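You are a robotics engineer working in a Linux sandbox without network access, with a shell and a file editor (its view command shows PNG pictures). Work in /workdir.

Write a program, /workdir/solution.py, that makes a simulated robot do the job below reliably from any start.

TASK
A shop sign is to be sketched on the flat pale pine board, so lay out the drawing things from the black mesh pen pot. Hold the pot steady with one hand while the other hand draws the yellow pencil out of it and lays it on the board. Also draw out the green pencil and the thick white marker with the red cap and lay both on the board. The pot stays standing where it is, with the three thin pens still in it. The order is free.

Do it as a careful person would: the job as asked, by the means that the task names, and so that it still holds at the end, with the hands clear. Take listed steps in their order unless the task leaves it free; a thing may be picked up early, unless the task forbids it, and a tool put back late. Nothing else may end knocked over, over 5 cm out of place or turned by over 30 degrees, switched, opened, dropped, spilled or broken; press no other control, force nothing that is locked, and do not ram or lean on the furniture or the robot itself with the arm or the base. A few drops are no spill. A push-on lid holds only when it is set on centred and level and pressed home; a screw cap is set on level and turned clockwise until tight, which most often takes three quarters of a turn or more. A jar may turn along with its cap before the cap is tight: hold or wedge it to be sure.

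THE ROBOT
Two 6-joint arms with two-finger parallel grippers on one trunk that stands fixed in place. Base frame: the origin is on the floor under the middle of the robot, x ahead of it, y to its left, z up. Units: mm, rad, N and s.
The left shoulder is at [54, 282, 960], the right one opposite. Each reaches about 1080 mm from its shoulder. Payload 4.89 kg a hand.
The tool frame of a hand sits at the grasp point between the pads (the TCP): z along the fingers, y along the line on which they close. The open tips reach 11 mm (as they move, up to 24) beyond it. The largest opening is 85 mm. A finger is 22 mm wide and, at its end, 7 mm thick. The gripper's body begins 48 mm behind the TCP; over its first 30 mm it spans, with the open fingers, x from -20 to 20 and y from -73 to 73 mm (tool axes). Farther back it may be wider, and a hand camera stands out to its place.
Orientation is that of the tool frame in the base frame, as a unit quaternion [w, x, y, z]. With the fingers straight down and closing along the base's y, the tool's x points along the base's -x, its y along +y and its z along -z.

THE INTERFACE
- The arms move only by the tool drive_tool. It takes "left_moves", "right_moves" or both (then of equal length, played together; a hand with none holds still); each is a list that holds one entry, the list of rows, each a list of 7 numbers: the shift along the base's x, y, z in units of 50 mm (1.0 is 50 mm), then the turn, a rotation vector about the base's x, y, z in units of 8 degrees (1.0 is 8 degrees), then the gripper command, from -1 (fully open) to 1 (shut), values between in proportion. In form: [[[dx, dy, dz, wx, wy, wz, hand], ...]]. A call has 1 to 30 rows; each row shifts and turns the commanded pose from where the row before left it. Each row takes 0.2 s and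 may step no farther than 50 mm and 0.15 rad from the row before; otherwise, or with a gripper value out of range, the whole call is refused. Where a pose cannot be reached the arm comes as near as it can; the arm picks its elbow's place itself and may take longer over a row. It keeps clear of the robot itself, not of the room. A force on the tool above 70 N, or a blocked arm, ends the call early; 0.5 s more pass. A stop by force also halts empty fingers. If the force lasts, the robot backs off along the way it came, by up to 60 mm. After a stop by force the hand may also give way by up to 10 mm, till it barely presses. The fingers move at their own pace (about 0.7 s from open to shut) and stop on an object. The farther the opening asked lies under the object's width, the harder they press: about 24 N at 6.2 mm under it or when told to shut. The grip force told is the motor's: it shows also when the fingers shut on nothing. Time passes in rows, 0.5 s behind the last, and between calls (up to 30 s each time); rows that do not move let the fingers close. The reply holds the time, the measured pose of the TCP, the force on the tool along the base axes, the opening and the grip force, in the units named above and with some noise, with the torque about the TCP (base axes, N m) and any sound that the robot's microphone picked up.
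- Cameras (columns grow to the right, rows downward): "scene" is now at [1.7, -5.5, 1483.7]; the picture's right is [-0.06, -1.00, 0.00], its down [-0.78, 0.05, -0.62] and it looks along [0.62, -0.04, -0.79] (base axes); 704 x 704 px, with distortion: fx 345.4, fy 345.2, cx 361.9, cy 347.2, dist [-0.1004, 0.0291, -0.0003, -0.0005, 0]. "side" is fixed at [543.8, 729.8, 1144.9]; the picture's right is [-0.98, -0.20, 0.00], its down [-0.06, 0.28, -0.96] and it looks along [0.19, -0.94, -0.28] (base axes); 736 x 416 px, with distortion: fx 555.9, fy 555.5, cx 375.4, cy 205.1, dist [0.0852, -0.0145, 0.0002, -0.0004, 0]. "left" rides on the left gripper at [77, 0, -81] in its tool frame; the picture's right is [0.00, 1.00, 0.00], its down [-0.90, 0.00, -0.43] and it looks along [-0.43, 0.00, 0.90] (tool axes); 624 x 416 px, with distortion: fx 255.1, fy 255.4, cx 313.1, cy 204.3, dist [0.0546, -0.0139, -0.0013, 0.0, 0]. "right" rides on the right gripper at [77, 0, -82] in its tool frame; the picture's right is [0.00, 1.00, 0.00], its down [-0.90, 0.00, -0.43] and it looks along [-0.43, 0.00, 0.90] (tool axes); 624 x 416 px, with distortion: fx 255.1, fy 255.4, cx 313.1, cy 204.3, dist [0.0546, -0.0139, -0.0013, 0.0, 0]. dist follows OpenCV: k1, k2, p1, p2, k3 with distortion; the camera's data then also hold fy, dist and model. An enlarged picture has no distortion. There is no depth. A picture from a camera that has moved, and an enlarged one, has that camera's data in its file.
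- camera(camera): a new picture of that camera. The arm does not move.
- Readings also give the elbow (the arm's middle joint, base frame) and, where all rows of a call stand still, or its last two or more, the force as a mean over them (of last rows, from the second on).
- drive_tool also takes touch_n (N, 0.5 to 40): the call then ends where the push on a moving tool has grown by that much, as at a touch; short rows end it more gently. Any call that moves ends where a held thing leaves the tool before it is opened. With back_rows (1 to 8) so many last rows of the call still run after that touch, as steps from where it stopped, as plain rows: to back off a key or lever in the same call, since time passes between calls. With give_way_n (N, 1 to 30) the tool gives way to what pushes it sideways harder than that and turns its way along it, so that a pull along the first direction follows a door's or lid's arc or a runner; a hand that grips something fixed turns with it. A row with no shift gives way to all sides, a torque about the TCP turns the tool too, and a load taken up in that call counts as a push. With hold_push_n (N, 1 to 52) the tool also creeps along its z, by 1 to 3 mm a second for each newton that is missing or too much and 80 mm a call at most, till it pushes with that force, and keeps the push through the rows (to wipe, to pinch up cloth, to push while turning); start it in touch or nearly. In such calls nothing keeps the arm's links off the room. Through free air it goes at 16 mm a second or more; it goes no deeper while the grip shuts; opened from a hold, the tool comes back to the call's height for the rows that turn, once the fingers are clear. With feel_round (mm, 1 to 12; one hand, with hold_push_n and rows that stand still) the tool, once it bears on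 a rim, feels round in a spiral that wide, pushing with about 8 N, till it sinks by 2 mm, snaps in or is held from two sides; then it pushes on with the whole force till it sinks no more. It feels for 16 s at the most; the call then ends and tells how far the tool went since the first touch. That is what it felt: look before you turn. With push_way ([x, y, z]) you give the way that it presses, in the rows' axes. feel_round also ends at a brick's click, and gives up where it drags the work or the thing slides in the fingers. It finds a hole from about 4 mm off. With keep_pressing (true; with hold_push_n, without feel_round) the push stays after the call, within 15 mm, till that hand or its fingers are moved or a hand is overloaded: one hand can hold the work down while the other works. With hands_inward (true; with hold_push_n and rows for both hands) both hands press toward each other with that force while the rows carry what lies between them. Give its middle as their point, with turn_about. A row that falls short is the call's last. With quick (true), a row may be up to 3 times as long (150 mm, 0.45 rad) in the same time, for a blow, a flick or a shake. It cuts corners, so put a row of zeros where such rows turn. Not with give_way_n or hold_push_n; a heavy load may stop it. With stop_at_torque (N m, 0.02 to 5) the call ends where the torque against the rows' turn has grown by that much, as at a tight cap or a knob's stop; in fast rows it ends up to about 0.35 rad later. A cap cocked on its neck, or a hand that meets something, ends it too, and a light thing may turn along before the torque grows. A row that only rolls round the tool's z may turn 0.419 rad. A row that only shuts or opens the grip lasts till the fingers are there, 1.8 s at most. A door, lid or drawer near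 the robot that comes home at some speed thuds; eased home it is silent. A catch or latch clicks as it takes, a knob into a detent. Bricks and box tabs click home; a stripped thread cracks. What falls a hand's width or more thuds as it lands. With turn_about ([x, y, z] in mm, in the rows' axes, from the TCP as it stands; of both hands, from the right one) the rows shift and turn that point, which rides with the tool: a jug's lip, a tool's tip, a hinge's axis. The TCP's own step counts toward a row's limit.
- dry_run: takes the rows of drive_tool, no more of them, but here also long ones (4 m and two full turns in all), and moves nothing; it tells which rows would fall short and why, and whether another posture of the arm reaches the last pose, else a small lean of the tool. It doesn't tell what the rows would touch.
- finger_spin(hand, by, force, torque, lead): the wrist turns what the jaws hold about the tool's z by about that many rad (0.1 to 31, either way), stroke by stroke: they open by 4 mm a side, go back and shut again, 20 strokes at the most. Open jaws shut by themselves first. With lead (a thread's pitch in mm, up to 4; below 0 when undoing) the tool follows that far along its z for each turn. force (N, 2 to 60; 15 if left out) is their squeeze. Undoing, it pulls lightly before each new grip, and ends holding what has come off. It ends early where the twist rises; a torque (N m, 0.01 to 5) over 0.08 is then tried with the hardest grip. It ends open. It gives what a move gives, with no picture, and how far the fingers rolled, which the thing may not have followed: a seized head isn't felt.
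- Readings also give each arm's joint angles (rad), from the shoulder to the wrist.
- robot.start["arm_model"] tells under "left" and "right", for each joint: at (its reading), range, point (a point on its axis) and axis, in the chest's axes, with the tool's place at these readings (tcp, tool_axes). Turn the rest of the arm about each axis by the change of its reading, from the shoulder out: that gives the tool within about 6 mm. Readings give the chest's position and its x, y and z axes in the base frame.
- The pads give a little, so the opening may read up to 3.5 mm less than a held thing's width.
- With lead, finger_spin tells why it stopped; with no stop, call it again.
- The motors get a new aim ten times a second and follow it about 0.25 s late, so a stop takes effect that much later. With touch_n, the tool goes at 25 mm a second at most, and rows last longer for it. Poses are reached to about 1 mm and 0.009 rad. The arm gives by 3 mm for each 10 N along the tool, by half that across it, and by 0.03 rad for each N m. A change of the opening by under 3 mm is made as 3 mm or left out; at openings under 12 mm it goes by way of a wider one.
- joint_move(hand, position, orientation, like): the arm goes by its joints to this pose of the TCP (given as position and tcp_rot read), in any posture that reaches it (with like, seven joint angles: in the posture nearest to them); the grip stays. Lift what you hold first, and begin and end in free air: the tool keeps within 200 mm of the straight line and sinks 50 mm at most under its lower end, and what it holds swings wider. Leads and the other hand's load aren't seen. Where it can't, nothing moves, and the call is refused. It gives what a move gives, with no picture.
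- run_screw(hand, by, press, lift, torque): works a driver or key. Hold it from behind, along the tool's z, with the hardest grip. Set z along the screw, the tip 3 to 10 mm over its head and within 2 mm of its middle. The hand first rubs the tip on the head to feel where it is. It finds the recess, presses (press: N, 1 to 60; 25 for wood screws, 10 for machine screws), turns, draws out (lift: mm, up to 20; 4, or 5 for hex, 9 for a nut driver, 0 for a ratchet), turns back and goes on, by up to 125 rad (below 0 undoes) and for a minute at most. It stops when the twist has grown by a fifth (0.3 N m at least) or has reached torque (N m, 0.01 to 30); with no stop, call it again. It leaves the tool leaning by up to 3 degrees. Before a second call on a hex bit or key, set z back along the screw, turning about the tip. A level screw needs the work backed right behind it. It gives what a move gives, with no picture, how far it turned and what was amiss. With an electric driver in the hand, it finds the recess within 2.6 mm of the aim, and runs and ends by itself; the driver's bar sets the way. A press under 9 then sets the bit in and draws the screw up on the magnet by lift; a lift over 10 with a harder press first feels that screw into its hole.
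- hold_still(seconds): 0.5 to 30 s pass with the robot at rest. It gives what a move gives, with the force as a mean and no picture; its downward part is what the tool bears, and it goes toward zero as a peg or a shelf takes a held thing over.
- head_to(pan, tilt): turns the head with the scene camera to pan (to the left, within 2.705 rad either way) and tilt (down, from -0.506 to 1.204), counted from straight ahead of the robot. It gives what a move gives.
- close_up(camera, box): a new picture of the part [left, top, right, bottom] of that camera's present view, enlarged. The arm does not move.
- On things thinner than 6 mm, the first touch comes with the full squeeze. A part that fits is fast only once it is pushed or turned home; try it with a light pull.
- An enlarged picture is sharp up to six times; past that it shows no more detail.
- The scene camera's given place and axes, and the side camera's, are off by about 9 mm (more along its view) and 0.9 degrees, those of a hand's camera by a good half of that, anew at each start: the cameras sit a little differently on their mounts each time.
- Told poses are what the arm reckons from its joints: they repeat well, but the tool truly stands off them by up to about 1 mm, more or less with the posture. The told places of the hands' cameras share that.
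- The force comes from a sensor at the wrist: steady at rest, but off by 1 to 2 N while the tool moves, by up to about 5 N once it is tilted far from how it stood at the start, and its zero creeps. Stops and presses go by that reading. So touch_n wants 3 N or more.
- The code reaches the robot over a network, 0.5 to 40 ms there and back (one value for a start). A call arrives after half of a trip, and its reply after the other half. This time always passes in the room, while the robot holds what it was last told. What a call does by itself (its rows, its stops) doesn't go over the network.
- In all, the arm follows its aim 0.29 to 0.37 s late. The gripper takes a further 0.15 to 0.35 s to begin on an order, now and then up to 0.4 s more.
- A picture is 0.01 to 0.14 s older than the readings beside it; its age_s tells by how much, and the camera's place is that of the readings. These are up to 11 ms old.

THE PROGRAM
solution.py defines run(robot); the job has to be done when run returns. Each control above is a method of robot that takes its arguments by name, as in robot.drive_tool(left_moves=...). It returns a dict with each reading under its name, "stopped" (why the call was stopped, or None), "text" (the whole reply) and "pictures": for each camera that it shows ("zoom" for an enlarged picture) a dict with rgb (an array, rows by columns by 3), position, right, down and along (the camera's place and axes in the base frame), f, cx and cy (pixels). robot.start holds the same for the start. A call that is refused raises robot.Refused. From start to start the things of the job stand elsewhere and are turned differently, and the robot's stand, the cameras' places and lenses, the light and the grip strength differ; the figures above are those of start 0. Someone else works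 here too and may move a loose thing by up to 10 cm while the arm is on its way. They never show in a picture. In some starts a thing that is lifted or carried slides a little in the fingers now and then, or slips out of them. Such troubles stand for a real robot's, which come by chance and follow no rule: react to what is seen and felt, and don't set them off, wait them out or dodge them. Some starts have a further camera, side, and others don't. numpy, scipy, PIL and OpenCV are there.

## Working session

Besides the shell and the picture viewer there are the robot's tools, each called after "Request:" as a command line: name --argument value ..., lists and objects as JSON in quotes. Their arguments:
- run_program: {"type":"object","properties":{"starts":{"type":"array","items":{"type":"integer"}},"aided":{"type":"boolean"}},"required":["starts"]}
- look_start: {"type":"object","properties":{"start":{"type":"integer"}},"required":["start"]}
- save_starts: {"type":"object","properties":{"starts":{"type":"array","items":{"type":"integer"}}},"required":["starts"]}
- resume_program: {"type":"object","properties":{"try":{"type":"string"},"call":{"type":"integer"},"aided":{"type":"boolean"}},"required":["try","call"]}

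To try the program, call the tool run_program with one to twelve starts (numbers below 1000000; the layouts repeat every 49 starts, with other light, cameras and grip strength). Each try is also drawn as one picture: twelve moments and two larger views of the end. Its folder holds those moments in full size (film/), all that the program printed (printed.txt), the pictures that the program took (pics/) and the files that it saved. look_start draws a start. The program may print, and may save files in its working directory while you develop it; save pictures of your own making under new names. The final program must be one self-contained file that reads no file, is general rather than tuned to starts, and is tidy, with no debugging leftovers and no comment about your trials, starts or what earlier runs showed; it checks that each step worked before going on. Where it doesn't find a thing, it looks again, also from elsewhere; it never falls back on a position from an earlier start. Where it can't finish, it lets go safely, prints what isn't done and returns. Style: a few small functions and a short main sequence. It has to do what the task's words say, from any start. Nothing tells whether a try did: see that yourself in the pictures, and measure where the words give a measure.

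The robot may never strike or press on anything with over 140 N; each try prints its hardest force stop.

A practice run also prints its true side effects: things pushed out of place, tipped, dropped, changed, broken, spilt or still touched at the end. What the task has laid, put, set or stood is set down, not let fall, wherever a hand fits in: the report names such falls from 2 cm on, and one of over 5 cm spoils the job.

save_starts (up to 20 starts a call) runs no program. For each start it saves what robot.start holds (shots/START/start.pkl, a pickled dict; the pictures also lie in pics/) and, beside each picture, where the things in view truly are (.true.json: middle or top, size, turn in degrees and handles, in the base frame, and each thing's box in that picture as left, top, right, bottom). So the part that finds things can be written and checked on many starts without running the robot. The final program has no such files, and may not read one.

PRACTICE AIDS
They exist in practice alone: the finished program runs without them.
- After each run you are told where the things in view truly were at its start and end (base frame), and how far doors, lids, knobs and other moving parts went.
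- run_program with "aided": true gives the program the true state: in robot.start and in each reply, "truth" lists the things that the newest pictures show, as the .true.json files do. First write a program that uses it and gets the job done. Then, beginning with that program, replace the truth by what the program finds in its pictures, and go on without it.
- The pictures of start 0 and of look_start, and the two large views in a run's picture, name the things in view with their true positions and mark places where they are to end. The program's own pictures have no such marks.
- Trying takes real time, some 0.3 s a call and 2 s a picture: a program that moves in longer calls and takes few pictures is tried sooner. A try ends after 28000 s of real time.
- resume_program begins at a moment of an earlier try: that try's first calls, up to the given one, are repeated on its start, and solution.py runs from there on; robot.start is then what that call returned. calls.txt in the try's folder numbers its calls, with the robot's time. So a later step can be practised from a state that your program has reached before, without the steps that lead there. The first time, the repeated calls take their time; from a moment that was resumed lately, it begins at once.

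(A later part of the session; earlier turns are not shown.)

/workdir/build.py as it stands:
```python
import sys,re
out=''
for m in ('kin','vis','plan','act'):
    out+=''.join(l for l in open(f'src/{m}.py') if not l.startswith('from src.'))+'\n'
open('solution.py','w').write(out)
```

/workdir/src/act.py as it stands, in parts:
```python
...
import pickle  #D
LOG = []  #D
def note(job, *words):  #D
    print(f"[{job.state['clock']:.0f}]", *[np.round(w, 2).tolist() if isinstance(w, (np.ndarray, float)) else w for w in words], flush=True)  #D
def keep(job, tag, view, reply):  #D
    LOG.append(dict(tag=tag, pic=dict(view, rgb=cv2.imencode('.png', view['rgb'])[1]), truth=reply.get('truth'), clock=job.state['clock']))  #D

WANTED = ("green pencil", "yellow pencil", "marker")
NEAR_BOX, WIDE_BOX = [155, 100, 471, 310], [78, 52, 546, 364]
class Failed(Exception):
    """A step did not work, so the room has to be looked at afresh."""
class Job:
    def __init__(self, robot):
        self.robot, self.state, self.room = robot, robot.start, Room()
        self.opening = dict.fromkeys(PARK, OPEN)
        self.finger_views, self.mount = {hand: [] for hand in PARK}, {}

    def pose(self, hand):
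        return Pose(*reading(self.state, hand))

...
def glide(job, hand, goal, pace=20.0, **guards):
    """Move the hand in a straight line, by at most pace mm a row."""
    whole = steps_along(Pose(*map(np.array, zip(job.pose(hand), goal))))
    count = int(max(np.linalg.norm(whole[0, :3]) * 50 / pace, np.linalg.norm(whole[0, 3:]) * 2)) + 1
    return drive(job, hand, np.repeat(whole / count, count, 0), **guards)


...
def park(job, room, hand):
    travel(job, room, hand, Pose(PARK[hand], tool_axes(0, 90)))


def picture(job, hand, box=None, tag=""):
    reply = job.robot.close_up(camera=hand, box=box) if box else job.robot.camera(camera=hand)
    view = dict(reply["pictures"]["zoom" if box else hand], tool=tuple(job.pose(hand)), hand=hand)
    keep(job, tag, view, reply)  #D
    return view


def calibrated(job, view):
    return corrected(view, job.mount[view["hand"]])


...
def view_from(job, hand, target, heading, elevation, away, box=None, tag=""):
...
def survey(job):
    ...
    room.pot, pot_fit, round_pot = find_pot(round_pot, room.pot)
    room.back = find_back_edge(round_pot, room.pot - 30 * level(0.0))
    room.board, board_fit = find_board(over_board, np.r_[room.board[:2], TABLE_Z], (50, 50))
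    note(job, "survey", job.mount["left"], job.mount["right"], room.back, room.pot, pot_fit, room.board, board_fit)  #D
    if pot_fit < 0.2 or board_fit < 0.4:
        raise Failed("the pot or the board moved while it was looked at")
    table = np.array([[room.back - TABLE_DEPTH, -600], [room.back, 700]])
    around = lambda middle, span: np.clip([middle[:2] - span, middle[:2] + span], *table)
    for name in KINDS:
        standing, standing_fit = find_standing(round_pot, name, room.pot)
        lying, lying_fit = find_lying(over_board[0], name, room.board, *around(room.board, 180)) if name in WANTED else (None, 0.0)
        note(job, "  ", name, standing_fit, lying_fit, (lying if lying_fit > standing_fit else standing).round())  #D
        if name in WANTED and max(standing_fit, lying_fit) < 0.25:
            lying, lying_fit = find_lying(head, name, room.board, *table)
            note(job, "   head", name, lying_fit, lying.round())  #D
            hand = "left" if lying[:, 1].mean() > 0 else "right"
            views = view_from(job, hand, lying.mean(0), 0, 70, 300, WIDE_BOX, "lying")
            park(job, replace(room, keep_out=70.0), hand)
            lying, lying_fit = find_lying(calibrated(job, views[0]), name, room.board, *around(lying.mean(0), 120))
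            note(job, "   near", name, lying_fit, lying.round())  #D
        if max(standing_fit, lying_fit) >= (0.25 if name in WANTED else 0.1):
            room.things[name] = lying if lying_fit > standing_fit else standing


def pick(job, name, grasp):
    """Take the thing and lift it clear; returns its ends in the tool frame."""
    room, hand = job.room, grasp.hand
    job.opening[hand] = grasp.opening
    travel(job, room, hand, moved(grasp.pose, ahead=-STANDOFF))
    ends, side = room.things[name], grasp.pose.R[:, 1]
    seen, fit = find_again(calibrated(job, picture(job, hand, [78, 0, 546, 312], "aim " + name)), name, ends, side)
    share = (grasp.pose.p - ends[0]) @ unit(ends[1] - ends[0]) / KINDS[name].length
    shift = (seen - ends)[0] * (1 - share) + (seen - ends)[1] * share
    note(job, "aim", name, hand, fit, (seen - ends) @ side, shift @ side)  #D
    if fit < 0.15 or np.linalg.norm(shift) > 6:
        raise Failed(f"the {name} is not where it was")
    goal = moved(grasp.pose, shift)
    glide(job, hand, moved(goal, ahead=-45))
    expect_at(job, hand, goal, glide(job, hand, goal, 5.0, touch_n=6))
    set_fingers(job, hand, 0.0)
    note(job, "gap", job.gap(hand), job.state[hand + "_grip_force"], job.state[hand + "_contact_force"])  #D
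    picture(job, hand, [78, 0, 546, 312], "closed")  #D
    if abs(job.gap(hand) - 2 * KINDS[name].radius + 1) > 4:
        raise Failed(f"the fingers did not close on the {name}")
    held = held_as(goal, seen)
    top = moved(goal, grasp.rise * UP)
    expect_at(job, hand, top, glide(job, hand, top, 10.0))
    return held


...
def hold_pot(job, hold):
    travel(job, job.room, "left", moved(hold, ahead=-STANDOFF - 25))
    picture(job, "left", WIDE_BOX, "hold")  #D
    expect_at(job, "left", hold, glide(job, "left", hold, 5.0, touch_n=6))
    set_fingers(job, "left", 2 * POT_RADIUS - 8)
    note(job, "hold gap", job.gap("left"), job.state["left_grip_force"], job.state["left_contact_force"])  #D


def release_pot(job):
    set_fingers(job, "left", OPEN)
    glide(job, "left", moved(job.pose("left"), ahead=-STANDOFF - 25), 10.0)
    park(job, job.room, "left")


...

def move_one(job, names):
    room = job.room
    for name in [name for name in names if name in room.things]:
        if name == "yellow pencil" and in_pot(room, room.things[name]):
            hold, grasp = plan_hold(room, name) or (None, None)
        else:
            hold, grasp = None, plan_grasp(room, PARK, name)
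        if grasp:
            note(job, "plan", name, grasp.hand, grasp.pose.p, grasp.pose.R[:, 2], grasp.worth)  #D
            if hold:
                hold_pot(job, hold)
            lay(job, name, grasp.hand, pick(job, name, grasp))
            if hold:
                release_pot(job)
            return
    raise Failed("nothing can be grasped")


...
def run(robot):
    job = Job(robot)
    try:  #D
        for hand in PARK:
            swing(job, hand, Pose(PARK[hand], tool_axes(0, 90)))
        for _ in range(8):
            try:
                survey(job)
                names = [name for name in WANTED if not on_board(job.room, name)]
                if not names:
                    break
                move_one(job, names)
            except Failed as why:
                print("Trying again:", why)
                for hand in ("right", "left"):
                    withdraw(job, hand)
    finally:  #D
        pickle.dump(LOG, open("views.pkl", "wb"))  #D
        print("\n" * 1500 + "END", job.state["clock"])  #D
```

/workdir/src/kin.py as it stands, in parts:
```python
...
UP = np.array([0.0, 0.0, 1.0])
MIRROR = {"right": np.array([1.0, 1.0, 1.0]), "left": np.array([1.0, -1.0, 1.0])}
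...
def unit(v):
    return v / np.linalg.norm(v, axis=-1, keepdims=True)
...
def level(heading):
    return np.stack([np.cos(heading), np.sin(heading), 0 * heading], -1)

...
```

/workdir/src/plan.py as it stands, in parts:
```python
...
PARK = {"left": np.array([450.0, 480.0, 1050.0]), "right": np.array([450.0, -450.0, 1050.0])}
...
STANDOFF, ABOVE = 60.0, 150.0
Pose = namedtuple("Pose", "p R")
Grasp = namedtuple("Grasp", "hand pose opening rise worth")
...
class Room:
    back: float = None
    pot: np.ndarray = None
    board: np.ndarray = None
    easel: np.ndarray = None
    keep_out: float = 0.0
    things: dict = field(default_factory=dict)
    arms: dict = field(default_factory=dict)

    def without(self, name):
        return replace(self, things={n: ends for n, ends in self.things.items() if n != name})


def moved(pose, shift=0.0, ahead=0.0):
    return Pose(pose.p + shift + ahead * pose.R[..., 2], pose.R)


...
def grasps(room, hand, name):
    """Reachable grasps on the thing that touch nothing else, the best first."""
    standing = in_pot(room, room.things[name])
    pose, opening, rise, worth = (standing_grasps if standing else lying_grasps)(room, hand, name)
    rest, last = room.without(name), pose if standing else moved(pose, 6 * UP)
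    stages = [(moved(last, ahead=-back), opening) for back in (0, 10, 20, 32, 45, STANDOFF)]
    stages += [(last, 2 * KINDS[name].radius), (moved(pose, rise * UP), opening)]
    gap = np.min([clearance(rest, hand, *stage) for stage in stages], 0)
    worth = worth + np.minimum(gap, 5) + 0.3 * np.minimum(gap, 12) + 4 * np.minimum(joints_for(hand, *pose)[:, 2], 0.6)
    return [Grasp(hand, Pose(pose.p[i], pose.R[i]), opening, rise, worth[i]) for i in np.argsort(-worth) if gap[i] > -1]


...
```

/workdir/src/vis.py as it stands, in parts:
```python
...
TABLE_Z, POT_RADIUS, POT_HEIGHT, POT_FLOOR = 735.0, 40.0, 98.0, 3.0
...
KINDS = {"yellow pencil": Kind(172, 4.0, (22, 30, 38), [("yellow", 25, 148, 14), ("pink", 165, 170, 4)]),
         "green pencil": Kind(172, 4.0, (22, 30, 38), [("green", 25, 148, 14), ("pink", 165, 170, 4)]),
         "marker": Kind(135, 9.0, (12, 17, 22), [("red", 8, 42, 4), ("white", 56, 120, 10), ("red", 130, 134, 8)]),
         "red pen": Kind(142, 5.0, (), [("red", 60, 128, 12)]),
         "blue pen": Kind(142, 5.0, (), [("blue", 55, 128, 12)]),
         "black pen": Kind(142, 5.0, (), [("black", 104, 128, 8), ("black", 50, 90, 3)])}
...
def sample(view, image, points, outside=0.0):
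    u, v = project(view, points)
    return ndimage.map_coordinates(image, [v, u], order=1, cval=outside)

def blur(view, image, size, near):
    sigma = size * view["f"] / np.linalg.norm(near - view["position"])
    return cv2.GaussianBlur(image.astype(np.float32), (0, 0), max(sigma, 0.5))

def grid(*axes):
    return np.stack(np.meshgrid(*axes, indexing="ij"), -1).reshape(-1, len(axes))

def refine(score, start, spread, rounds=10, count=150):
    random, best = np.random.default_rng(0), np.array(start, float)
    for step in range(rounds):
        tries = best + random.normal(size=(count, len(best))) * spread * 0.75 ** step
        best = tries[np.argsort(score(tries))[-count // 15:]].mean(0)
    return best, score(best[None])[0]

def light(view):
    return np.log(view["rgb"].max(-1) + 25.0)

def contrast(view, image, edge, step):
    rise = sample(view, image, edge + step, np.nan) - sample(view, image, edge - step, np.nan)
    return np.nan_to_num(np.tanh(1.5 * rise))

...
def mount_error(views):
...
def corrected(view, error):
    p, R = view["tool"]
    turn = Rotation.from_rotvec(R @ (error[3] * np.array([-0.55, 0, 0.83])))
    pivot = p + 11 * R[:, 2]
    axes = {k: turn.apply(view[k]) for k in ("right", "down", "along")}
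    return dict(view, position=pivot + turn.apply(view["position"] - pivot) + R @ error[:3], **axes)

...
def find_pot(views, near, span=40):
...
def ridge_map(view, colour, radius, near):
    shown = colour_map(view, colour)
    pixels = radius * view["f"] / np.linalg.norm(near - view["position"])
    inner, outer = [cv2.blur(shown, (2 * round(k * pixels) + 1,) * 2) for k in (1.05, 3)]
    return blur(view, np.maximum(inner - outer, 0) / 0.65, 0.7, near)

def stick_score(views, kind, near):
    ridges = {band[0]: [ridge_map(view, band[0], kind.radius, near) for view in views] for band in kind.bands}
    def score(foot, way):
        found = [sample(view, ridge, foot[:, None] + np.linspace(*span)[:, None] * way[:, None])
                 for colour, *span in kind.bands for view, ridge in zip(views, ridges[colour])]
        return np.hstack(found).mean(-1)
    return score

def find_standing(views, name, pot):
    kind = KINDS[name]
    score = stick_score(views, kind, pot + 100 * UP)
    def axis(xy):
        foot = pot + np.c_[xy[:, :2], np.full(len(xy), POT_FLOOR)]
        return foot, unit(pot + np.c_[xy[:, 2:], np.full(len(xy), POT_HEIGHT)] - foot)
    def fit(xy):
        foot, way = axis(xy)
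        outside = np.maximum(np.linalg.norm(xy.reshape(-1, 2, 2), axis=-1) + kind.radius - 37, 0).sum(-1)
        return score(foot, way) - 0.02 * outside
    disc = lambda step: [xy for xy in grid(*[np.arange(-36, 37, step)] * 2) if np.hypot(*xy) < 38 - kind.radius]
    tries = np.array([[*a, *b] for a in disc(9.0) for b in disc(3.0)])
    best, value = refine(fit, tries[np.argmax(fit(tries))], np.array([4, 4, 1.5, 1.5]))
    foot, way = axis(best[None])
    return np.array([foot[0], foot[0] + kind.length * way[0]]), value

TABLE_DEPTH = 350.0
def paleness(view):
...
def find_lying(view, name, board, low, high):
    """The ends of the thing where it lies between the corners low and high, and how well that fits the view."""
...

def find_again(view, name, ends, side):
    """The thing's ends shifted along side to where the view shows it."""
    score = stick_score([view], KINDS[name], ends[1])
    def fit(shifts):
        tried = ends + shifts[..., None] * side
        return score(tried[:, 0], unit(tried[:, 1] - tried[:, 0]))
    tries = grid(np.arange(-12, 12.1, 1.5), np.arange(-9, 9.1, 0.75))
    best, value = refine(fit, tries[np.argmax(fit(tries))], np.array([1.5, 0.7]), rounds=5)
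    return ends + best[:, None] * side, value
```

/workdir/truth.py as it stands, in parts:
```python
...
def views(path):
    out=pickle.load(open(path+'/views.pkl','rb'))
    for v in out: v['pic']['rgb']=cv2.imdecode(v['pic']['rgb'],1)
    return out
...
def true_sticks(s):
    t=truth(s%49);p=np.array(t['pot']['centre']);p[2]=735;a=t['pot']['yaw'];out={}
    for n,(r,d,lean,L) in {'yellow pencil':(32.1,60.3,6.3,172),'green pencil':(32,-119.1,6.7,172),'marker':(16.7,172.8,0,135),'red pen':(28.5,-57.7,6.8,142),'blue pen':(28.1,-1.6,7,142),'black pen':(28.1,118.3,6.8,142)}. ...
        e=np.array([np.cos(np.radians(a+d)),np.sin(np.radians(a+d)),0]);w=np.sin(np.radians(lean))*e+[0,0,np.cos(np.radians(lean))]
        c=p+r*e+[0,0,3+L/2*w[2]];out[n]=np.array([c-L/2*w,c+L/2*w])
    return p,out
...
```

```bash
cd /workdir && cat >> src/vis.py <<'E'

def pot_again(view, pot, side):
    """The pot's place shifted along side to where a level view shows its flanks."""
    image, ray = blur(view, light(view), 0.5, pot), view["position"] - pot
    turn, height = grid([-1, 1], np.linspace(3, POT_HEIGHT - 2, 24)).T
    out = level(np.arctan2(ray[1], ray[0]) + turn * np.arccos(POT_RADIUS / np.hypot(*ray[:2])))
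    tries = pot + np.arange(-12, 12.1, 0.25)[:, None] * side
    fits = contrast(view, image, tries[:, None] + (POT_RADIUS - 1.5) * out + height[:, None] * UP, 2.2 * out)
    fits = fits.reshape(len(tries), 2, -1).mean(-1)
    fits = (fits.mean(-1) + fits.min(-1)) / 2
    return tries[np.argmax(fits)], fits.max()
E
cat > t_hold.py <<'E'
from truth import *
from src.plan import *
import sys
for d in sys.argv[1:]:
    V=views(d);s=int(d.split('start')[1]);P,S=true_sticks(s)
    fv=[v['pic'] for v in V if v['tag']=='pot' and v['pic']['hand']=='left'][:6]
    if not any(v['tag']=='hold' for v in V): continue
    err=mount_error(fv)[0]
    for v in V:
        if v['tag']=='hold':
            p=corrected(v['pic'],err);side=p['tool'][1][:,1];fw=np.cross(side,UP)
            Q,f=pot_again(p,P,side)
            print(s,'true lateral',((P-p['tool'][0])@side).round(1),'seen',((Q-p['tool'][0])@side).round(1),f.round(2),[pot_again(p,P+d,side)[1].round(2).item() for d in (25*side,-25*side,60*side,-60*side,20*fw,-20*fw,50*fw,-50*fw)])
E
python3 t_hold.py runs/008_start0 runs/009_start3 runs/009_start6
cat > t_pres.py <<'E'
from truth import *
from src.plan import *
import sys
for d in sys.argv[1:]:
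    V=views(d);s=int(d.split('start')[1]);P,S=true_sticks(s)
    err={h:mount_error([v['pic'] for v in V if v['tag']=='pot' and v['pic']['hand']==h][:6])[0] for h in PARK}
    groups=[]
    for v in V:
        if v['tag']=='head': groups.append([])
        if v['tag']=='pot': groups[-1].append(corrected(v['pic'],err[v['pic']['hand']]))
    for g in groups[:4]:
        pot,f,g=find_pot(g,P);o=f'{s} {(pot-P)[:2].round(1)} '
        for n in list(KINDS)[:3]:
            e,val=find_standing(g,n,pot);k=KINDS[n]
            b=[np.mean([sample(v,ridge_map(v,c,k.radius,pot+100*UP),e[0]+np.linspace(*sp)[:,None]*unit(e[1]-e[0])).mean() for v in g]) for c,*sp in k.bands]
            o+=f'| {n[0]} {val:.2f} {np.round(b,2)} '
        print(o)
E
python3 t_pres.py runs/008_start0 runs/009_start3 runs/009_start4 runs/009_start6
```

```text
0 true lateral -0.1 seen -0.6 0.72 [0.12999999523162842, 0.10000000149011612, 0.23000000417232513, 0.30000001192092896, 0.47999998927116394, 0.2199999988079071, 0.30000001192092896, 0.15000000596046448]
3 true lateral 1.7 seen 1.0 0.65 [0.11999999731779099, 0.28999999165534973, 0.20999999344348907, 0.12999999523162842, 0.36000001430511475, 0.33000001311302185, 0.3199999928474426, 0.27000001072883606]
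6 true lateral -2.4 seen -2.2 0.74 [0.15000000596046448, 0.23999999463558197, 0.09000000357627869, 0.10000000149011612, 0.28999999165534973, 0.23000000417232513, 0.3499999940395355, 0.30000001192092896]
0 [0.4 0.1] | y 0.49 [0.42 0.76] | g 0.49 [0.45 0.62] | m 0.49 [0.25 0.63 0.44] 
0 [0.1 0. ] | y 0.54 [0.48 0.78] | g 0.17 [0.   0.77] | m 0.52 [0.32 0.67 0.44] 
0 [1.  0.2] | y 0.03 [0.   0.15] | g 0.03 [0.   0.15] | m 0.52 [0.33 0.67 0.42] 
0 [0.8 0.1] | y 0.01 [0.   0.06] | g 0.01 [0.   0.06] | m 0.17 [0.09 0.01 0.41] 
3 [-0.8 -1.2] | y 0.41 [0.32 0.74] | g 0.46 [0.43 0.62] | m 0.50 [0.39 0.51 0.54] 
3 [-1.3 -0.8] | y 0.43 [0.32 0.78] | g 0.18 [0.   0.79] | m 0.57 [0.44 0.63 0.56] 
3 [-2.2 -1.9] | y 0.03 [0.   0.12] | g 0.03 [0.   0.11] | m 0.57 [0.45 0.62 0.58] 
3 [-2.4 -2.1] | y 0.02 [0.   0.08] | g 0.02 [0.   0.08] | m 0.20 [0.12 0.02 0.47] 
4 [-1.1 -1.5] | y 0.44 [0.41 0.54] | g 0.36 [0.26 0.75] | m 0.25 [0.11 0.24 0.32] 
6 [1.4 1.9] | y 0.36 [0.35 0.4 ] | g 0.34 [0.25 0.63] | m 0.39 [0.24 0.29 0.58] 
6 [1.5 1.8] | y 0.36 [0.35 0.4 ] | g 0.08 [0.   0.37] | m 0.39 [0.24 0.29 0.59] 
```

```bash
cd /workdir && python3 - <<'E'
v=open('src/vis.py').read()
a=v.index('def stick_score');b=v.index('def find_standing')
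v=v[:a]+'''def stick_score(views, kind, near, bands):
    ridges = {band[0]: [ridge_map(view, band[0], kind.radius, near) for view in views] for band in bands}
    def score(ends):
        foot, way = ends[..., :1, :], unit(ends[..., 1:, :] - ends[..., :1, :])
        return np.concatenate([sample(view, ridge, foot + np.linspace(*span)[:, None] * way)
                               for colour, *span in bands for view, ridge in zip(views, ridges[colour])], -1).mean(-1)
    return score

def body_shown(views, kind, ends):
    """How plainly the views show the thing's longest band of colour between these ends."""
    return stick_score(views, kind, ends[1], [max(kind.bands, key=lambda band: band[3])])(ends)

'''+v[b:]
a=v.index('def find_standing');b=v.index('TABLE_DEPTH = ')
v=v[:a]+'''def find_standing(views, name, pot):
    kind = KINDS[name]
    score = stick_score(views, kind, pot + 100 * UP, kind.bands)
    def line(xy):
        return pot + np.insert(xy.reshape(-1, 2, 2), 2, [POT_FLOOR, POT_HEIGHT], axis=2)
    def fit(xy):
        return score(line(xy)) - 0.02 * np.maximum(np.linalg.norm(xy.reshape(-1, 2, 2), axis=-1) + kind.radius - 37, 0).sum(-1)
    disc = lambda step: [xy for xy in grid(*[np.arange(-36, 37, step)] * 2) if np.hypot(*xy) < 38 - kind.radius]
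    tries = np.array([[*a, *b] for a in disc(9.0) for b in disc(3.0)])
    foot, at_rim = line(refine(fit, tries[np.argmax(fit(tries))], np.array([4, 4, 1.5, 1.5]))[0])[0]
    ends = np.array([foot, foot + kind.length * unit(at_rim - foot)])
    return ends, body_shown(views, kind, ends)

'''+v[b:]
a=v.index('def find_again');b=v.index('def pot_again')
v=v[:a]+'''def find_again(view, name, ends, side):
    """The thing's ends shifted along side to where the view shows it."""
    score = stick_score([view], KINDS[name], ends[1], KINDS[name].bands)
    fit = lambda shifts: score(ends + shifts[..., None] * side)
    tries = grid(np.arange(-9, 9.1, 1.5), np.arange(-7.5, 7.6, 0.75))
    best, value = refine(fit, tries[np.argmax(fit(tries))], np.array([1.5, 0.7]), rounds=5)
    return ends + best[:, None] * side, value

'''+v[b:]
open('src/vis.py','w').write(v)

p=open('src/plan.py').read()
p=p.replace('''    arms: dict = field(default_factory=dict)
''','''    arms: dict = field(default_factory=dict)
    tried: list = field(default_factory=list)
''')
p=p.replace('''    return [Grasp(hand, Pose(pose.p[i]''','''    worth -= 6 * sum(np.exp(-8 * np.sum((pose.R - R) ** 2, (1, 2))) for R in room.tried)
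    return [Grasp(hand, Pose(pose.p[i]''')
open('src/plan.py','w').write(p)

a=open('src/act.py').read()
a=a.replace('''for w in words], flush=True)  #D''','''for w in words], file=open("log.txt", "a"))  #D''')
a=a.replace("isinstance(w, (np.ndarray, float))","isinstance(w, (np.ndarray, float, np.floating))").replace("np.round(w, 2).tolist()","np.round(np.array(w, float), 2).tolist()")
a=a.replace('''        print("\\n" * 1500 + "END", job.state["clock"])  #D\n''','')
a=a.replace('''print("Trying again:", why)''','''print("Trying again:", why)
                note(job, "FAILED", why)  #D
                job.failures += 1''')
a=a.replace('''{hand: [] for hand in PARK}, {}
''','''{hand: [] for hand in PARK}, {}
        self.failures = 0
''')
a=a.replace('''                move_one(job, names)
''','''                move_one(job, names)
                job.failures = 0
''')
i=a.index('    for name in KINDS:\n        standing');j=a.index('def pick')
a=a[:i]+'''    for name in KINDS:
        ends, fit = find_standing(round_pot, name, room.pot)
        note(job, "  ", name, fit, ends.round())  #D
        if fit < 0.08 and name in WANTED:
            ends, fit = seek_lying(job, name, over_board, head)
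        if fit >= 0.08:
            room.things[name] = ends


def seek_lying(job, name, over_board, head):
    """Look for the thing on the board, then anywhere on the table."""
    room = job.room
    table = np.array([[room.back - TABLE_DEPTH, -550], [room.back, 700]])
    around = lambda middle, span: np.clip([middle[:2] - span, middle[:2] + span], *table)
    ends, fit = find_lying(over_board[0], name, room.board, *around(room.board, 180))
    note(job, "   lying", name, fit, ends.round())  #D
    if fit > 0.15:
        return ends, fit
    ends, fit = find_lying(head, name, room.board, *table)
    note(job, "   head", name, fit, ends.round())  #D
    hand, middle = "left" if ends[:, 1].mean() > 0 else "right", ends.mean(0)
    views = view_from(job, hand, middle, 30 * MIRROR[hand][1], 70, 300, WIDE_BOX, "lying")
    park(job, replace(room, keep_out=70.0), hand)
    for view in views:
        ends, fit = find_lying(calibrated(job, view), name, room.board, *around(middle, 120))
        note(job, "   near", name, fit, ends.round())  #D
    return ends, fit if fit > 0.15 else 0.0


'''+a[j:]
a=a.replace('''    if fit < 0.15 or np.linalg.norm(shift) > 6:
        raise Failed(f"the {name} is not where it was")
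''','''    if fit < 0.15:
        seen, shift = ends, 0.0
''')
a=a.replace('''    seen, fit = find_again(calibrated(job, picture(job, hand, [78, 0, 546, 312], "aim " + name)), name, ends, side)
''','''    view = calibrated(job, picture(job, hand, [78, 0, 546, 312], "aim " + name))
    seen, fit = find_again(view, name, ends, side)
    pot, pot_fit = pot_again(view, room.pot, unit(side * [1, 1, 0]))
    note(job, "aimpot", pot_fit, (pot - room.pot) @ side)  #D
''')
a=a.replace('''    picture(job, "left", WIDE_BOX, "hold")  #D
''','''    pot, fit = pot_again(calibrated(job, picture(job, "left", WIDE_BOX, "hold")), job.room.pot, hold.R[:, 1])
    note(job, "holdpot", fit, (pot - job.room.pot) @ hold.R[:, 1])  #D
    if fit < 0.45 / (1 + job.failures):
        raise Failed("the pot is not where it was")
    hold = moved(hold, pot - job.room.pot)
    glide(job, "left", moved(hold, ahead=-STANDOFF))
''')
a=a.replace('''            if hold:
                hold_pot''','''            room.tried.append(grasp.pose.R)
            if hold:
                hold_pot''')
a=a.replace('''                release_pot(job)
            return''','''                release_pot(job)
            return room.tried.clear()''')
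a=a.replace('''    LOG.append(dict(tag=tag''','''    for t in reply.get("truth") or []:  #D
        if t["name"] in ("pen pot", "pine board"):  #D
            now = np.r_[t["centre"], t["yaw"]]  #D
            if np.abs(SEEN.setdefault(t["name"], now) - now).max() > 2.5: note(job, "TRUTH MOVED", t["name"], SEEN[t["name"]], now, tag); SEEN[t["name"]] = now  #D
    LOG.append(dict(tag=tag''').replace("LOG = []  #D","LOG, SEEN = [], {}  #D")
open('src/act.py','w').write(a)
E
python3 build.py && python3 - <<'E'
from truth import *
from src.plan import *
V=views('/workdir/runs/008_start0');P,S=true_sticks(0)
g=[corrected(v['pic'],np.array([-8,-1.4,-.3,0]) if v['pic']['hand']=='left' else np.array([1.3,-.6,-6.7,0])) for v in V[1:6]]
for n in KINDS: print(n,find_standing(g,n,P))
print(find_again(g[0],'marker',S['marker'],np.array([0,1.,0])))
E
```

```text
yellow pencil (array([[826.59716381, 159.59525069, 738.        ],
       [849.83856873, 150.29739773, 908.16870167]]), np.float32(0.3957375))
green pencil (array([[793.02197002, 177.92107121, 738.        ],
       [770.46292636, 188.61228612, 908.17869277]]), np.float32(0.3743623))
marker (array([[809.85311621, 188.09355465, 738.        ],
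       [811.42303894, 185.31861675, 872.96234683]]), np.float32(0.59704405))
red pen (array([[792.97464815, 157.20947618, 738.        ],
       [779.00732416, 148.48413561, 879.04177499]]), np.float32(0.33145788))
blue pen (array([[812.42322718, 149.05861466, 738.        ],
       [812.77298211, 134.09642101, 879.20910181]]), np.float32(0.51883763))
black pen (array([[830.57959777, 175.78672927, 738.        ],
       [840.13913096, 186.96791599, 879.23595997]]), np.float32(0.48653454))
(array([[811.22307789, 188.30442628, 738.        ],
       [811.22307789, 188.25633626, 873.        ]]), np.float32(0.44003323))
```

Request:
run_program --starts '[1,2,4,5,6,7,8,9,10,11]' --aided true

```text
start 1: the program ran to its end; ended at 272 s after 126 calls; force stops 0; side effects: none; picture: runs/011_start1/film.png
truly, at the start (base frame, mm): pen pot middle [831.0, 80.0, 784.0], turned -32.0 degrees; pencil middle [859.0, 95.0, 824.0], turned -151.0 degrees; pine board middle [731.0, -148.0, 745.0], turned -131.0 degrees; pencil middle [803.0, 64.0, 824.0], turned 30.0 degrees; marker pen middle [818.0, 90.0, 806.0], turned 74.0 degrees; table easel middle [808.0, -520.0, 938.0], turned -138.0 degrees; pen middle [831.0, 51.0, 810.0], turned 88.0 degrees; pen middle [854.0, 64.0, 810.0], turned 150.0 degrees; pen middle [833.0, 108.0, 810.0], turned -96.0 degrees
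truly, at the end (base frame, mm): pen pot middle [831.0, 80.0, 784.0], turned -32.0 degrees; pencil middle [692.0, -187.0, 759.0], turned -42.0 degrees; pine board middle [731.0, -148.0, 745.0], turned -131.0 degrees; pencil middle [769.0, -103.0, 759.0], turned -43.0 degrees; marker pen middle [730.0, -144.0, 764.0], turned -49.0 degrees; table easel middle [808.0, -520.0, 938.0], turned -138.0 degrees

start 2: the program ran to its end; ended at 262 s after 128 calls; force stops 0; side effects: none; picture: runs/011_start2/film.png
truly, at the start (base frame, mm): pen pot middle [665.0, 143.0, 784.0], turned 23.0 degrees; pencil middle [669.0, 175.0, 824.0], turned -96.0 degrees; pine board middle [741.0, -94.0, 745.0], turned -139.0 degrees; pencil middle [662.0, 111.0, 824.0], turned 85.0 degrees; marker pen middle [649.0, 138.0, 806.0], turned 130.0 degrees; pen middle [643.0, 160.0, 810.0], turned -41.0 degrees; pen middle [691.0, 153.0, 810.0], turned -155.0 degrees; pen middle [689.0, 127.0, 810.0], turned 143.0 degrees; table easel middle [808.0, -520.0, 938.0], turned -138.0 degrees
truly, at the end (base frame, mm): pen pot middle [666.0, 143.0, 784.0], turned 24.0 degrees; pencil middle [698.0, -129.0, 759.0], turned -50.0 degrees; pine board middle [741.0, -94.0, 745.0], turned -139.0 degrees; pencil middle [784.0, -57.0, 759.0], turned -49.0 degrees; marker pen middle [741.0, -94.0, 765.0], turned -50.0 degrees; table easel middle [808.0, -520.0, 938.0], turned -138.0 degrees; pen middle [645.0, 161.0, 810.0], turned -51.0 degrees

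start 4: the program ran to its end; ended at 273 s after 128 calls; force stops 0; side effects: none; picture: runs/011_start4/film.png
truly, at the start (base frame, mm): pen pot middle [855.0, 286.0, 784.0], turned 116.0 degrees; pencil middle [823.0, 288.0, 824.0], turned -3.0 degrees; pine board middle [768.0, -74.0, 745.0], turned -163.0 degrees; pencil middle [887.0, 284.0, 824.0], turned 178.0 degrees; marker pen middle [860.0, 270.0, 806.0], turned -138.0 degrees; pen middle [844.0, 311.0, 810.0], turned -62.0 degrees; pen middle [839.0, 263.0, 810.0], turned 52.0 degrees; pen middle [870.0, 310.0, 810.0], turned -124.0 degrees; earring card middle [906.0, 470.0, 1306.0], turned -90.0 degrees
truly, at the end (base frame, mm): pen pot middle [855.0, 285.0, 784.0], turned 116.0 degrees; pencil middle [715.0, -89.0, 759.0], turned -73.0 degrees; pine board middle [768.0, -74.0, 745.0], turned -163.0 degrees; pencil middle [821.0, -54.0, 759.0], turned -73.0 degrees; marker pen middle [768.0, -71.0, 763.0], turned -74.0 degrees; table easel middle [808.0, -470.0, 938.0], turned -138.0 degrees; dust cloth middle [418.0, -759.0, 756.0], its own corners [[579.0, -820.0, 736.0], [400.0, -809.0, 736.0], [250.0, -709.0, 736.0], [471.0, -701.0, 738.0]], 20% lying open

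start 5: the program ran to its end; ended at 341 s after 158 calls; force stops 0; side effects: none; picture: runs/011_start5/film.png
truly, at the start (base frame, mm): pen pot middle [685.0, 226.0, 784.0], turned 132.0 degrees; pencil middle [654.0, 219.0, 824.0], turned 13.0 degrees; pine board middle [833.0, -187.0, 745.0], turned -89.0 degrees; pencil middle [716.0, 233.0, 824.0], turned -166.0 degrees; marker pen middle [695.0, 212.0, 806.0], turned -121.0 degrees; pen middle [667.0, 247.0, 810.0], turned -46.0 degrees; pen middle [693.0, 253.0, 810.0], turned -108.0 degrees; pen middle [676.0, 199.0, 810.0], turned 68.0 degrees
truly, at the end (base frame, mm): pen pot middle [685.0, 225.0, 784.0], turned 132.0 degrees; pencil middle [835.0, -229.0, 759.0], turned -5.0 degrees; pine board middle [833.0, -187.0, 745.0], turned -89.0 degrees; pencil middle [828.0, -133.0, 759.0], turned 1.0 degrees; marker pen middle [834.0, -185.0, 763.0], turned -1.0 degrees; pen middle [666.0, 246.0, 810.0], turned -35.0 degrees; table easel middle [858.0, -520.0, 938.0], turned -138.0 degrees; pen middle [693.0, 253.0, 809.0], turned -108.0 degrees; pen middle [676.0, 199.0, 810.0], turned 67.0 degrees
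Trying again: the left hand did not get where it was sent: stopped in row 16 (left hand): the held thing left the tool; the commanded pose is now the measured one

start 6: the program ran to its end; ended at 277 s after 126 calls; force stops 0; side effects: none; picture: runs/011_start6/film.png
truly, at the start (base frame, mm): pen pot middle [698.0, 97.0, 784.0], turned 98.0 degrees; pencil middle [668.0, 109.0, 824.0], turned -21.0 degrees; pine board middle [772.0, -187.0, 745.0], turned -84.0 degrees; pencil middle [728.0, 85.0, 824.0], turned 160.0 degrees; marker pen middle [698.0, 80.0, 806.0], turned -156.0 degrees; pen middle [695.0, 125.0, 810.0], turned -80.0 degrees; pen middle [720.0, 115.0, 810.0], turned -142.0 degrees; table easel middle [858.0, -520.0, 938.0], turned -138.0 degrees; pen middle [675.0, 80.0, 810.0], turned 34.0 degrees; earring card middle [956.0, 420.0, 1306.0], turned -90.0 degrees
truly, at the end (base frame, mm): pen pot middle [698.0, 96.0, 784.0], turned 97.0 degrees; pencil middle [773.0, -244.0, 759.0], turned 15.0 degrees; pine board middle [772.0, -187.0, 745.0], turned -84.0 degrees; pencil middle [760.0, -134.0, 759.0], turned 5.0 degrees; marker pen middle [766.0, -186.0, 763.0], turned 7.0 degrees; table easel middle [858.0, -520.0, 938.0], turned -138.0 degrees

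start 7: the program ran to its end; ended at 271 s after 126 calls; force stops 0; side effects: none; picture: runs/011_start7/film.png
truly, at the start (base frame, mm): pen pot middle [841.0, 286.0, 784.0], turned 162.0 degrees; pencil middle [817.0, 265.0, 824.0], turned 43.0 degrees; pine board middle [734.0, 29.0, 745.0], turned -169.0 degrees; pencil middle [865.0, 308.0, 824.0], turned -136.0 degrees; marker pen middle [856.0, 279.0, 806.0], turned -92.0 degrees; pen middle [815.0, 296.0, 810.0], turned -16.0 degrees; pen middle [834.0, 314.0, 810.0], turned -78.0 degrees; pen middle [846.0, 258.0, 810.0], turned 98.0 degrees; table easel middle [808.0, -470.0, 938.0], turned -138.0 degrees
truly, at the end (base frame, mm): pen pot middle [842.0, 285.0, 784.0], turned 161.0 degrees; pencil middle [676.0, 18.0, 759.0], turned -80.0 degrees; pine board middle [734.0, 29.0, 745.0], turned -169.0 degrees; pencil middle [786.0, 41.0, 759.0], turned -79.0 degrees; marker pen middle [733.0, 31.0, 763.0], turned -79.0 degrees; table easel middle [808.0, -470.0, 938.0], turned -138.0 degrees; dust cloth middle [418.0, -759.0, 756.0], its own corners [[579.0, -820.0, 736.0], [400.0, -809.0, 736.0], [251.0, -709.0, 736.0], [471.0, -700.0, 738.0]], 20% lying open

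start 8: the program ran to its end; ended at 331 s after 156 calls; force stops 0; side effects: none; picture: runs/011_start8/film.png
truly, at the start (base frame, mm): pen pot middle [725.0, 290.0, 784.0], turned 39.0 degrees; pencil middle [720.0, 322.0, 824.0], turned -80.0 degrees; pine board middle [772.0, -169.0, 745.0], turned 127.0 degrees; pencil middle [731.0, 259.0, 824.0], turned 102.0 degrees; marker pen middle [711.0, 281.0, 806.0], turned 146.0 degrees; pen middle [699.0, 301.0, 810.0], turned -25.0 degrees; pen middle [747.0, 307.0, 810.0], turned -139.0 degrees; pen middle [752.0, 281.0, 810.0], turned 159.0 degrees; earring card middle [906.0, 490.0, 1306.0], turned -90.0 degrees; earring card middle [906.0, 370.0, 1306.0], turned -90.0 degrees
truly, at the end (base frame, mm): pen pot middle [725.0, 290.0, 784.0], turned 39.0 degrees; pencil middle [807.0, -215.0, 759.0], turned 39.0 degrees; pine board middle [772.0, -169.0, 745.0], turned 127.0 degrees; pencil middle [737.0, -124.0, 759.0], turned 38.0 degrees; marker pen middle [777.0, -165.0, 764.0], turned 39.0 degrees; table easel middle [808.0, -570.0, 938.0], turned -138.0 degrees; pen middle [699.0, 300.0, 810.0], turned -25.0 degrees; pen middle [747.0, 308.0, 810.0], turned -130.0 degrees; pen middle [752.0, 281.0, 809.0], turned 159.0 degrees
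Trying again: the right hand did not get where it was sent: stopped in row 16 (right hand): the held thing left the tool; the commanded pose is now the measured one

start 9: the program ran to its end; ended at 279 s after 128 calls; force stops 0; side effects: none; picture: runs/011_start9/film.png
truly, at the start (base frame, mm): pen pot middle [799.0, 92.0, 784.0], turned -171.0 degrees; pencil middle [788.0, 62.0, 824.0], turned 70.0 degrees; pine board middle [932.0, -138.0, 745.0], turned 65.0 degrees; pencil middle [810.0, 122.0, 824.0], turned -109.0 degrees; marker pen middle [816.0, 92.0, 806.0], turned -64.0 degrees; pen middle [771.0, 88.0, 810.0], turned 11.0 degrees; pen middle [780.0, 113.0, 810.0], turned -51.0 degrees; pen middle [816.0, 69.0, 810.0], turned 125.0 degrees
truly, at the end (base frame, mm): pen pot middle [799.0, 92.0, 784.0], turned -171.0 degrees; pencil middle [905.0, -187.0, 759.0], turned -29.0 degrees; pine board middle [932.0, -138.0, 745.0], turned 65.0 degrees; pencil middle [957.0, -86.0, 759.0], turned -35.0 degrees; marker pen middle [929.0, -136.0, 765.0], turned -36.0 degrees

start 10: the program ran to its end; ended at 270 s after 125 calls; force stops 0; side effects: none; picture: runs/011_start10/film.png
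truly, at the start (base frame, mm): pen pot middle [788.0, 259.0, 784.0], turned 76.0 degrees; pencil middle [765.0, 281.0, 824.0], turned -43.0 degrees; pine board middle [754.0, -155.0, 745.0], turned 86.0 degrees; pencil middle [811.0, 237.0, 824.0], turned 138.0 degrees; marker pen middle [782.0, 243.0, 806.0], turned -178.0 degrees; pen middle [761.0, 252.0, 810.0], turned 12.0 degrees; pen middle [796.0, 286.0, 810.0], turned -102.0 degrees; pen middle [815.0, 268.0, 810.0], turned -164.0 degrees
truly, at the end (base frame, mm): pen pot middle [788.0, 258.0, 784.0], turned 75.0 degrees; pencil middle [758.0, -97.0, 759.0], turned -4.0 degrees; pine board middle [754.0, -155.0, 745.0], turned 86.0 degrees; pencil middle [749.0, -210.0, 759.0], turned -4.0 degrees; marker pen middle [753.0, -155.0, 763.0], turned -3.0 degrees; table easel middle [858.0, -570.0, 938.0], turned -138.0 degrees

start 11: the program crashed; ended at 161 s after 76 calls; force stops 0; side effects: pot of pens is still touched; picture: runs/011_start11/film.png
truly, at the start (base frame, mm): pen pot middle [671.0, 313.0, 784.0], turned -176.0 degrees; pencil middle [657.0, 284.0, 824.0], turned 65.0 degrees; pine board middle [815.0, -160.0, 745.0], turned 174.0 degrees; pencil middle [685.0, 342.0, 824.0], turned -114.0 degrees; marker pen middle [688.0, 312.0, 806.0], turned -69.0 degrees; pen middle [654.0, 336.0, 810.0], turned -56.0 degrees; pen middle [643.0, 312.0, 810.0], turned 6.0 degrees; pen middle [686.0, 289.0, 810.0], turned 120.0 degrees; earring card middle [906.0, 540.0, 1306.0], turned -90.0 degrees; earring card middle [906.0, 420.0, 1306.0], turned -90.0 degrees
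truly, at the end (base frame, mm): pen pot middle [672.0, 313.0, 784.0], turned -176.0 degrees; pencil middle [869.0, -166.0, 759.0], turned -90.0 degrees; pine board middle [815.0, -160.0, 745.0], turned 174.0 degrees; pencil middle [762.0, -155.0, 759.0], turned -95.0 degrees; marker pen middle [688.0, 312.0, 806.0], turned -69.0 degrees; pen middle [654.0, 336.0, 809.0], turned -56.0 degrees; pen middle [643.0, 310.0, 810.0], turned 16.0 degrees; pen middle [686.0, 289.0, 810.0], turned 117.0 degrees; table easel middle [808.0, -520.0, 938.0], turned -138.0 degrees
Trying again: the right arm has no free way
Traceback (most recent call last):
  File "solution.py", line 816, in run
    move_one(job, names)
    ~~~~~~~~^^^^^^^^^^^^
  File "solution.py", line 789, in move_one
    lay(job, name, grasp.hand, pick(job, name, grasp))
    ~~~^^^^^^^^^^^^^^^^^^^^^^^^^^^^^^^^^^^^^^^^^^^^^^^
  File "solution.py", line 750, in lay
    park(job, job.room, hand)
    ~~~~^^^^^^^^^^^^^^^^^^^^^
  File "solution.py", line 606, in park
    travel(job, room, hand, Pose(PARK[hand], tool_axes(0, 90)))
    ~~~~~~^^^^^^^^^^^^^^^^^^^^^^^^^^^^^^^^^^^^^^^^^^^^^^^^^^^^^
  File "solution.py", line 595, in travel
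    raise Failed(f"the {hand} arm has no free way")
<run_path>.Failed: the right arm has no free way

During handling of the above exception, another exception occurred:

Traceback (most recent call last):
  File "solution.py", line 823, in run
    withdraw(job, hand)
    ~~~~~~~~^^^^^^^^^^^
  File "solution.py", line 802, in withdraw
    park(job, replace(job.room, keep_out=30.0), hand)
    ~~~~^^^^^^^^^^^^^^^^^^^^^^^^^^^^^^^^^^^^^^^^^^^^^
  File "solution.py", line 606, in park
    travel(job, room, hand, Pose(PARK[hand], tool_axes(0, 90)))
    ~~~~~~^^^^^^^^^^^^^^^^^^^^^^^^^^^^^^^^^^^^^^^^^^^^^^^^^^^^^
  File "solution.py", line 595, in travel
    raise Failed(f"the {hand} arm has no free way")
<run_path>.Failed: the right arm has no free way
```

```bash
cd /workdir && grep -h "TRUTH MOVED" runs/011_*/log.txt; echo; tail -12 runs/011_start11/log.txt; for s in 5 8; do echo; grep -B4 -A16 "left the tool" runs/011_start$s/log.txt | grep -v " pen " | cut -c1-170; done; grep -hE "^\[[0-9]+\] (aimpot|holdpot)" runs/011_*/log.txt | awk '{printf "%s %s %s | ", $2,$3,$4}'; echo; grep -hE "^\[[0-9]+\] aim " runs/011_*/log.txt | sed 's/pencil//' | awk '{printf "%s %s %s | ", $3,$5,$8}'
```

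```text
[105] plan yellow pencil right [650.74, 265.42, 877.79] [0.19, 0.86, -0.47] 13.95
[120] holdpot 0.61 0.25
[127] hold gap 79.6 18.1 [-4.5, 1.1, -3.4]
[132] aimpot 0.51 -0.25
[132] aim yellow pencil right 0.3 [-2.98, 3.12] 2.08
[138] gap 7.0 31.0 [0.2, 1.3, 0.2]
[142] route right 2 10.66
[148] board [-36.21, -72.9, -1.25] 0.29 6.6
[152] down [0.08, -0.13, 0.22] [0.4, 0.6, 1.0] 6.6
[156] route right 2 -5.96
[156] FAILED the right arm has no free way
[161] route right 1 -14.53

[208] aimpot 0.73 -0.75
[208] aim marker left 0.1 [0.75, -2.17] -2.01
[214] gap 16.8 31.6 [1.6, 0.3, 1.7]
[218] route left 2 28.41
[224] STOP left stopped in row 16 (left hand): the held thing left the tool; the commanded pose is now the measured one
[224] FAILED the left hand did not get where it was sent: stopped in row 16 (left hand): the held thing left the tool; the commanded pose is now the measured one
[234] head 994.0 [694.0, 232.0, 735.0] 0.84 [851.4, -185.03, 0.04] 0.97
[260] survey [9.76, -4.66, -6.03, -0.01] [4.09, -1.48, -5.06, 0.01] 975.54 [684.54, 225.34, 735.0] 0.62 [835.29, -183.0, 0.04] 0.73
[260]    yellow pencil 0.0 [[683.0, 248.0, 738.0], [680.0, 266.0, 909.0]]
[260]    lying yellow pencil 0.63 [[922.0, -235.0, 759.0], [750.0, -220.0, 759.0]]
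[260]    green pencil 0.0 [[682.0, 248.0, 738.0], [680.0, 266.0, 909.0]]
[260]    lying green pencil 0.61 [[914.0, -131.0, 759.0], [742.0, -133.0, 759.0]]
[260]    marker 0.01 [[706.0, 207.0, 738.0], [694.0, 262.0, 861.0]]
[260]    lying marker 0.1 [[869.0, -39.0, 744.0], [963.0, 58.0, 744.0]]
[260]    head marker 0.27 [[884.0, -28.0, 744.0], [991.0, 55.0, 744.0]]
[272]    near marker 0.39 [[992.0, 73.0, 744.0], [895.0, -21.0, 744.0]]
[272] plan marker right [937.97, 20.49, 761.49] [0.29, 0.29, -0.91] 6.92
[279] aimpot 0.0 -12.0
[279] aim marker right 0.58 [2.92, -5.74] -1.91

[204] plan marker right [712.87, 267.62, 865.12] [-0.17, 0.95, -0.28] 9.08
[213] aimpot 0.63 -1.0
[213] aim marker right 0.21 [-1.74, -3.12] -3.04
[219] gap 16.6 30.9 [0.3, -4.9, -1.1]
[227] STOP right stopped in row 16 (right hand): the held thing left the tool; the commanded pose is now the measured one
[227] FAILED the right hand did not get where it was sent: stopped in row 16 (right hand): the held thing left the tool; the commanded pose is now the measured one
[236] head 927.0 [723.0, 284.0, 735.0] 0.73 [778.56, -180.52, 0.66] 0.98
[263] survey [-5.26, 6.79, 1.62, 0.01] [3.2, 4.06, -2.83, 0.0] 928.22 [724.22, 288.39, 735.0] 0.57 [773.64, -168.1, 0.66] 0.83
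[263]    yellow pencil 0.0 [[696.0, 278.0, 738.0], [698.0, 328.0, 902.0]]
[263]    lying yellow pencil 0.48 [[874.0, -160.0, 759.0], [740.0, -268.0, 759.0]]
[263]    green pencil 0.0 [[696.0, 278.0, 738.0], [698.0, 328.0, 902.0]]
[263]    lying green pencil 0.6 [[804.0, -70.0, 759.0], [669.0, -175.0, 759.0]]
[263]    marker 0.01 [[702.0, 305.0, 738.0], [755.0, 276.0, 859.0]]
[263]    lying marker 0.08 [[583.0, 23.0, 744.0], [619.0, -107.0, 744.0]]
[263]    head marker 0.27 [[710.0, 164.0, 744.0], [752.0, 36.0, 744.0]]
[273]    near marker 0.4 [[718.0, 170.0, 744.0], [752.0, 39.0, 744.0]]
[273] plan marker left [734.84, 104.31, 760.05] [0.0, -0.0, -1.0] 9.45
[279] aimpot 0.0 -12.0
[279] aim marker left 0.61 [-2.63, -4.91] -3.77
aimpot 0.73 -0.5 | holdpot 0.7 0.25 | aimpot 0.24 -0.75 | aimpot 0.62 -0.25 | aimpot 0.44 -1.74 | holdpot 0.7 -1.25 | aimpot 0.51 0.5 | aimpot 0.75 -0.75 | aimpot 0.7 0.75 | holdpot 0.61 0.25 | aimpot 0.51 -0.25 | aimpot 0.7 1.0 | holdpot 0.65 0.75 | aimpot 0.34 -2.5 | aimpot 0.72 1.0 | aimpot 0.64 1.0 | holdpot 0.74 0.5 | aimpot 0.48 2.25 | aimpot 0.75 0.25 | aimpot 0.54 -0.5 | holdpot 0.6 0.5 | aimpot 0.4 1.25 | aimpot 0.73 -0.75 | aimpot 0.0 -12.0 | aimpot 0.44 0.25 | holdpot 0.71 -2.25 | aimpot 0.43 -2.0 | aimpot 0.68 -0.5 | aimpot 0.54 1.25 | holdpot 0.72 2.5 | aimpot 0.56 0.0 | aimpot 0.78 -1.75 | aimpot 0.66 -2.0 | holdpot 0.73 1.5 | aimpot 0.22 -1.25 | aimpot 0.63 -1.0 | aimpot 0.0 -12.0 | aimpot 0.6 -0.5 | holdpot 0.63 0.5 | aimpot 0.64 -0.25 | aimpot 0.66 0.25 | 
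green 0.39 -0.63 | yellow 0.46 -1.35 | marker 0.29 -0.74 | green 0.38 -1.19 | yellow 0.14 0.56 | marker 0.13 -0.11 | green 0.37 -1.46 | yellow 0.3 2.08 | green 0.22 0.49 | yellow 0.33 -1.29 | marker 0.17 -1.35 | green 0.3 1.14 | yellow 0.36 1.07 | marker 0.14 9.11 | green 0.28 0.42 | yellow 0.41 -0.1 | marker 0.1 -2.01 | marker 0.58 -1.91 | green 0.3 -0.63 | yellow 0.36 -1.09 | marker 0.06 -1.75 | green 0.54 -0.18 | yellow 0.34 0.99 | marker 0.15 -2.55 | green 0.26 -2.74 | yellow 0.16 -1.66 | marker 0.21 -3.04 | marker 0.61 -3.77 | green 0.43 -0.35 | yellow 0.28 0.69 | marker 0.39 -0.48 | 
```

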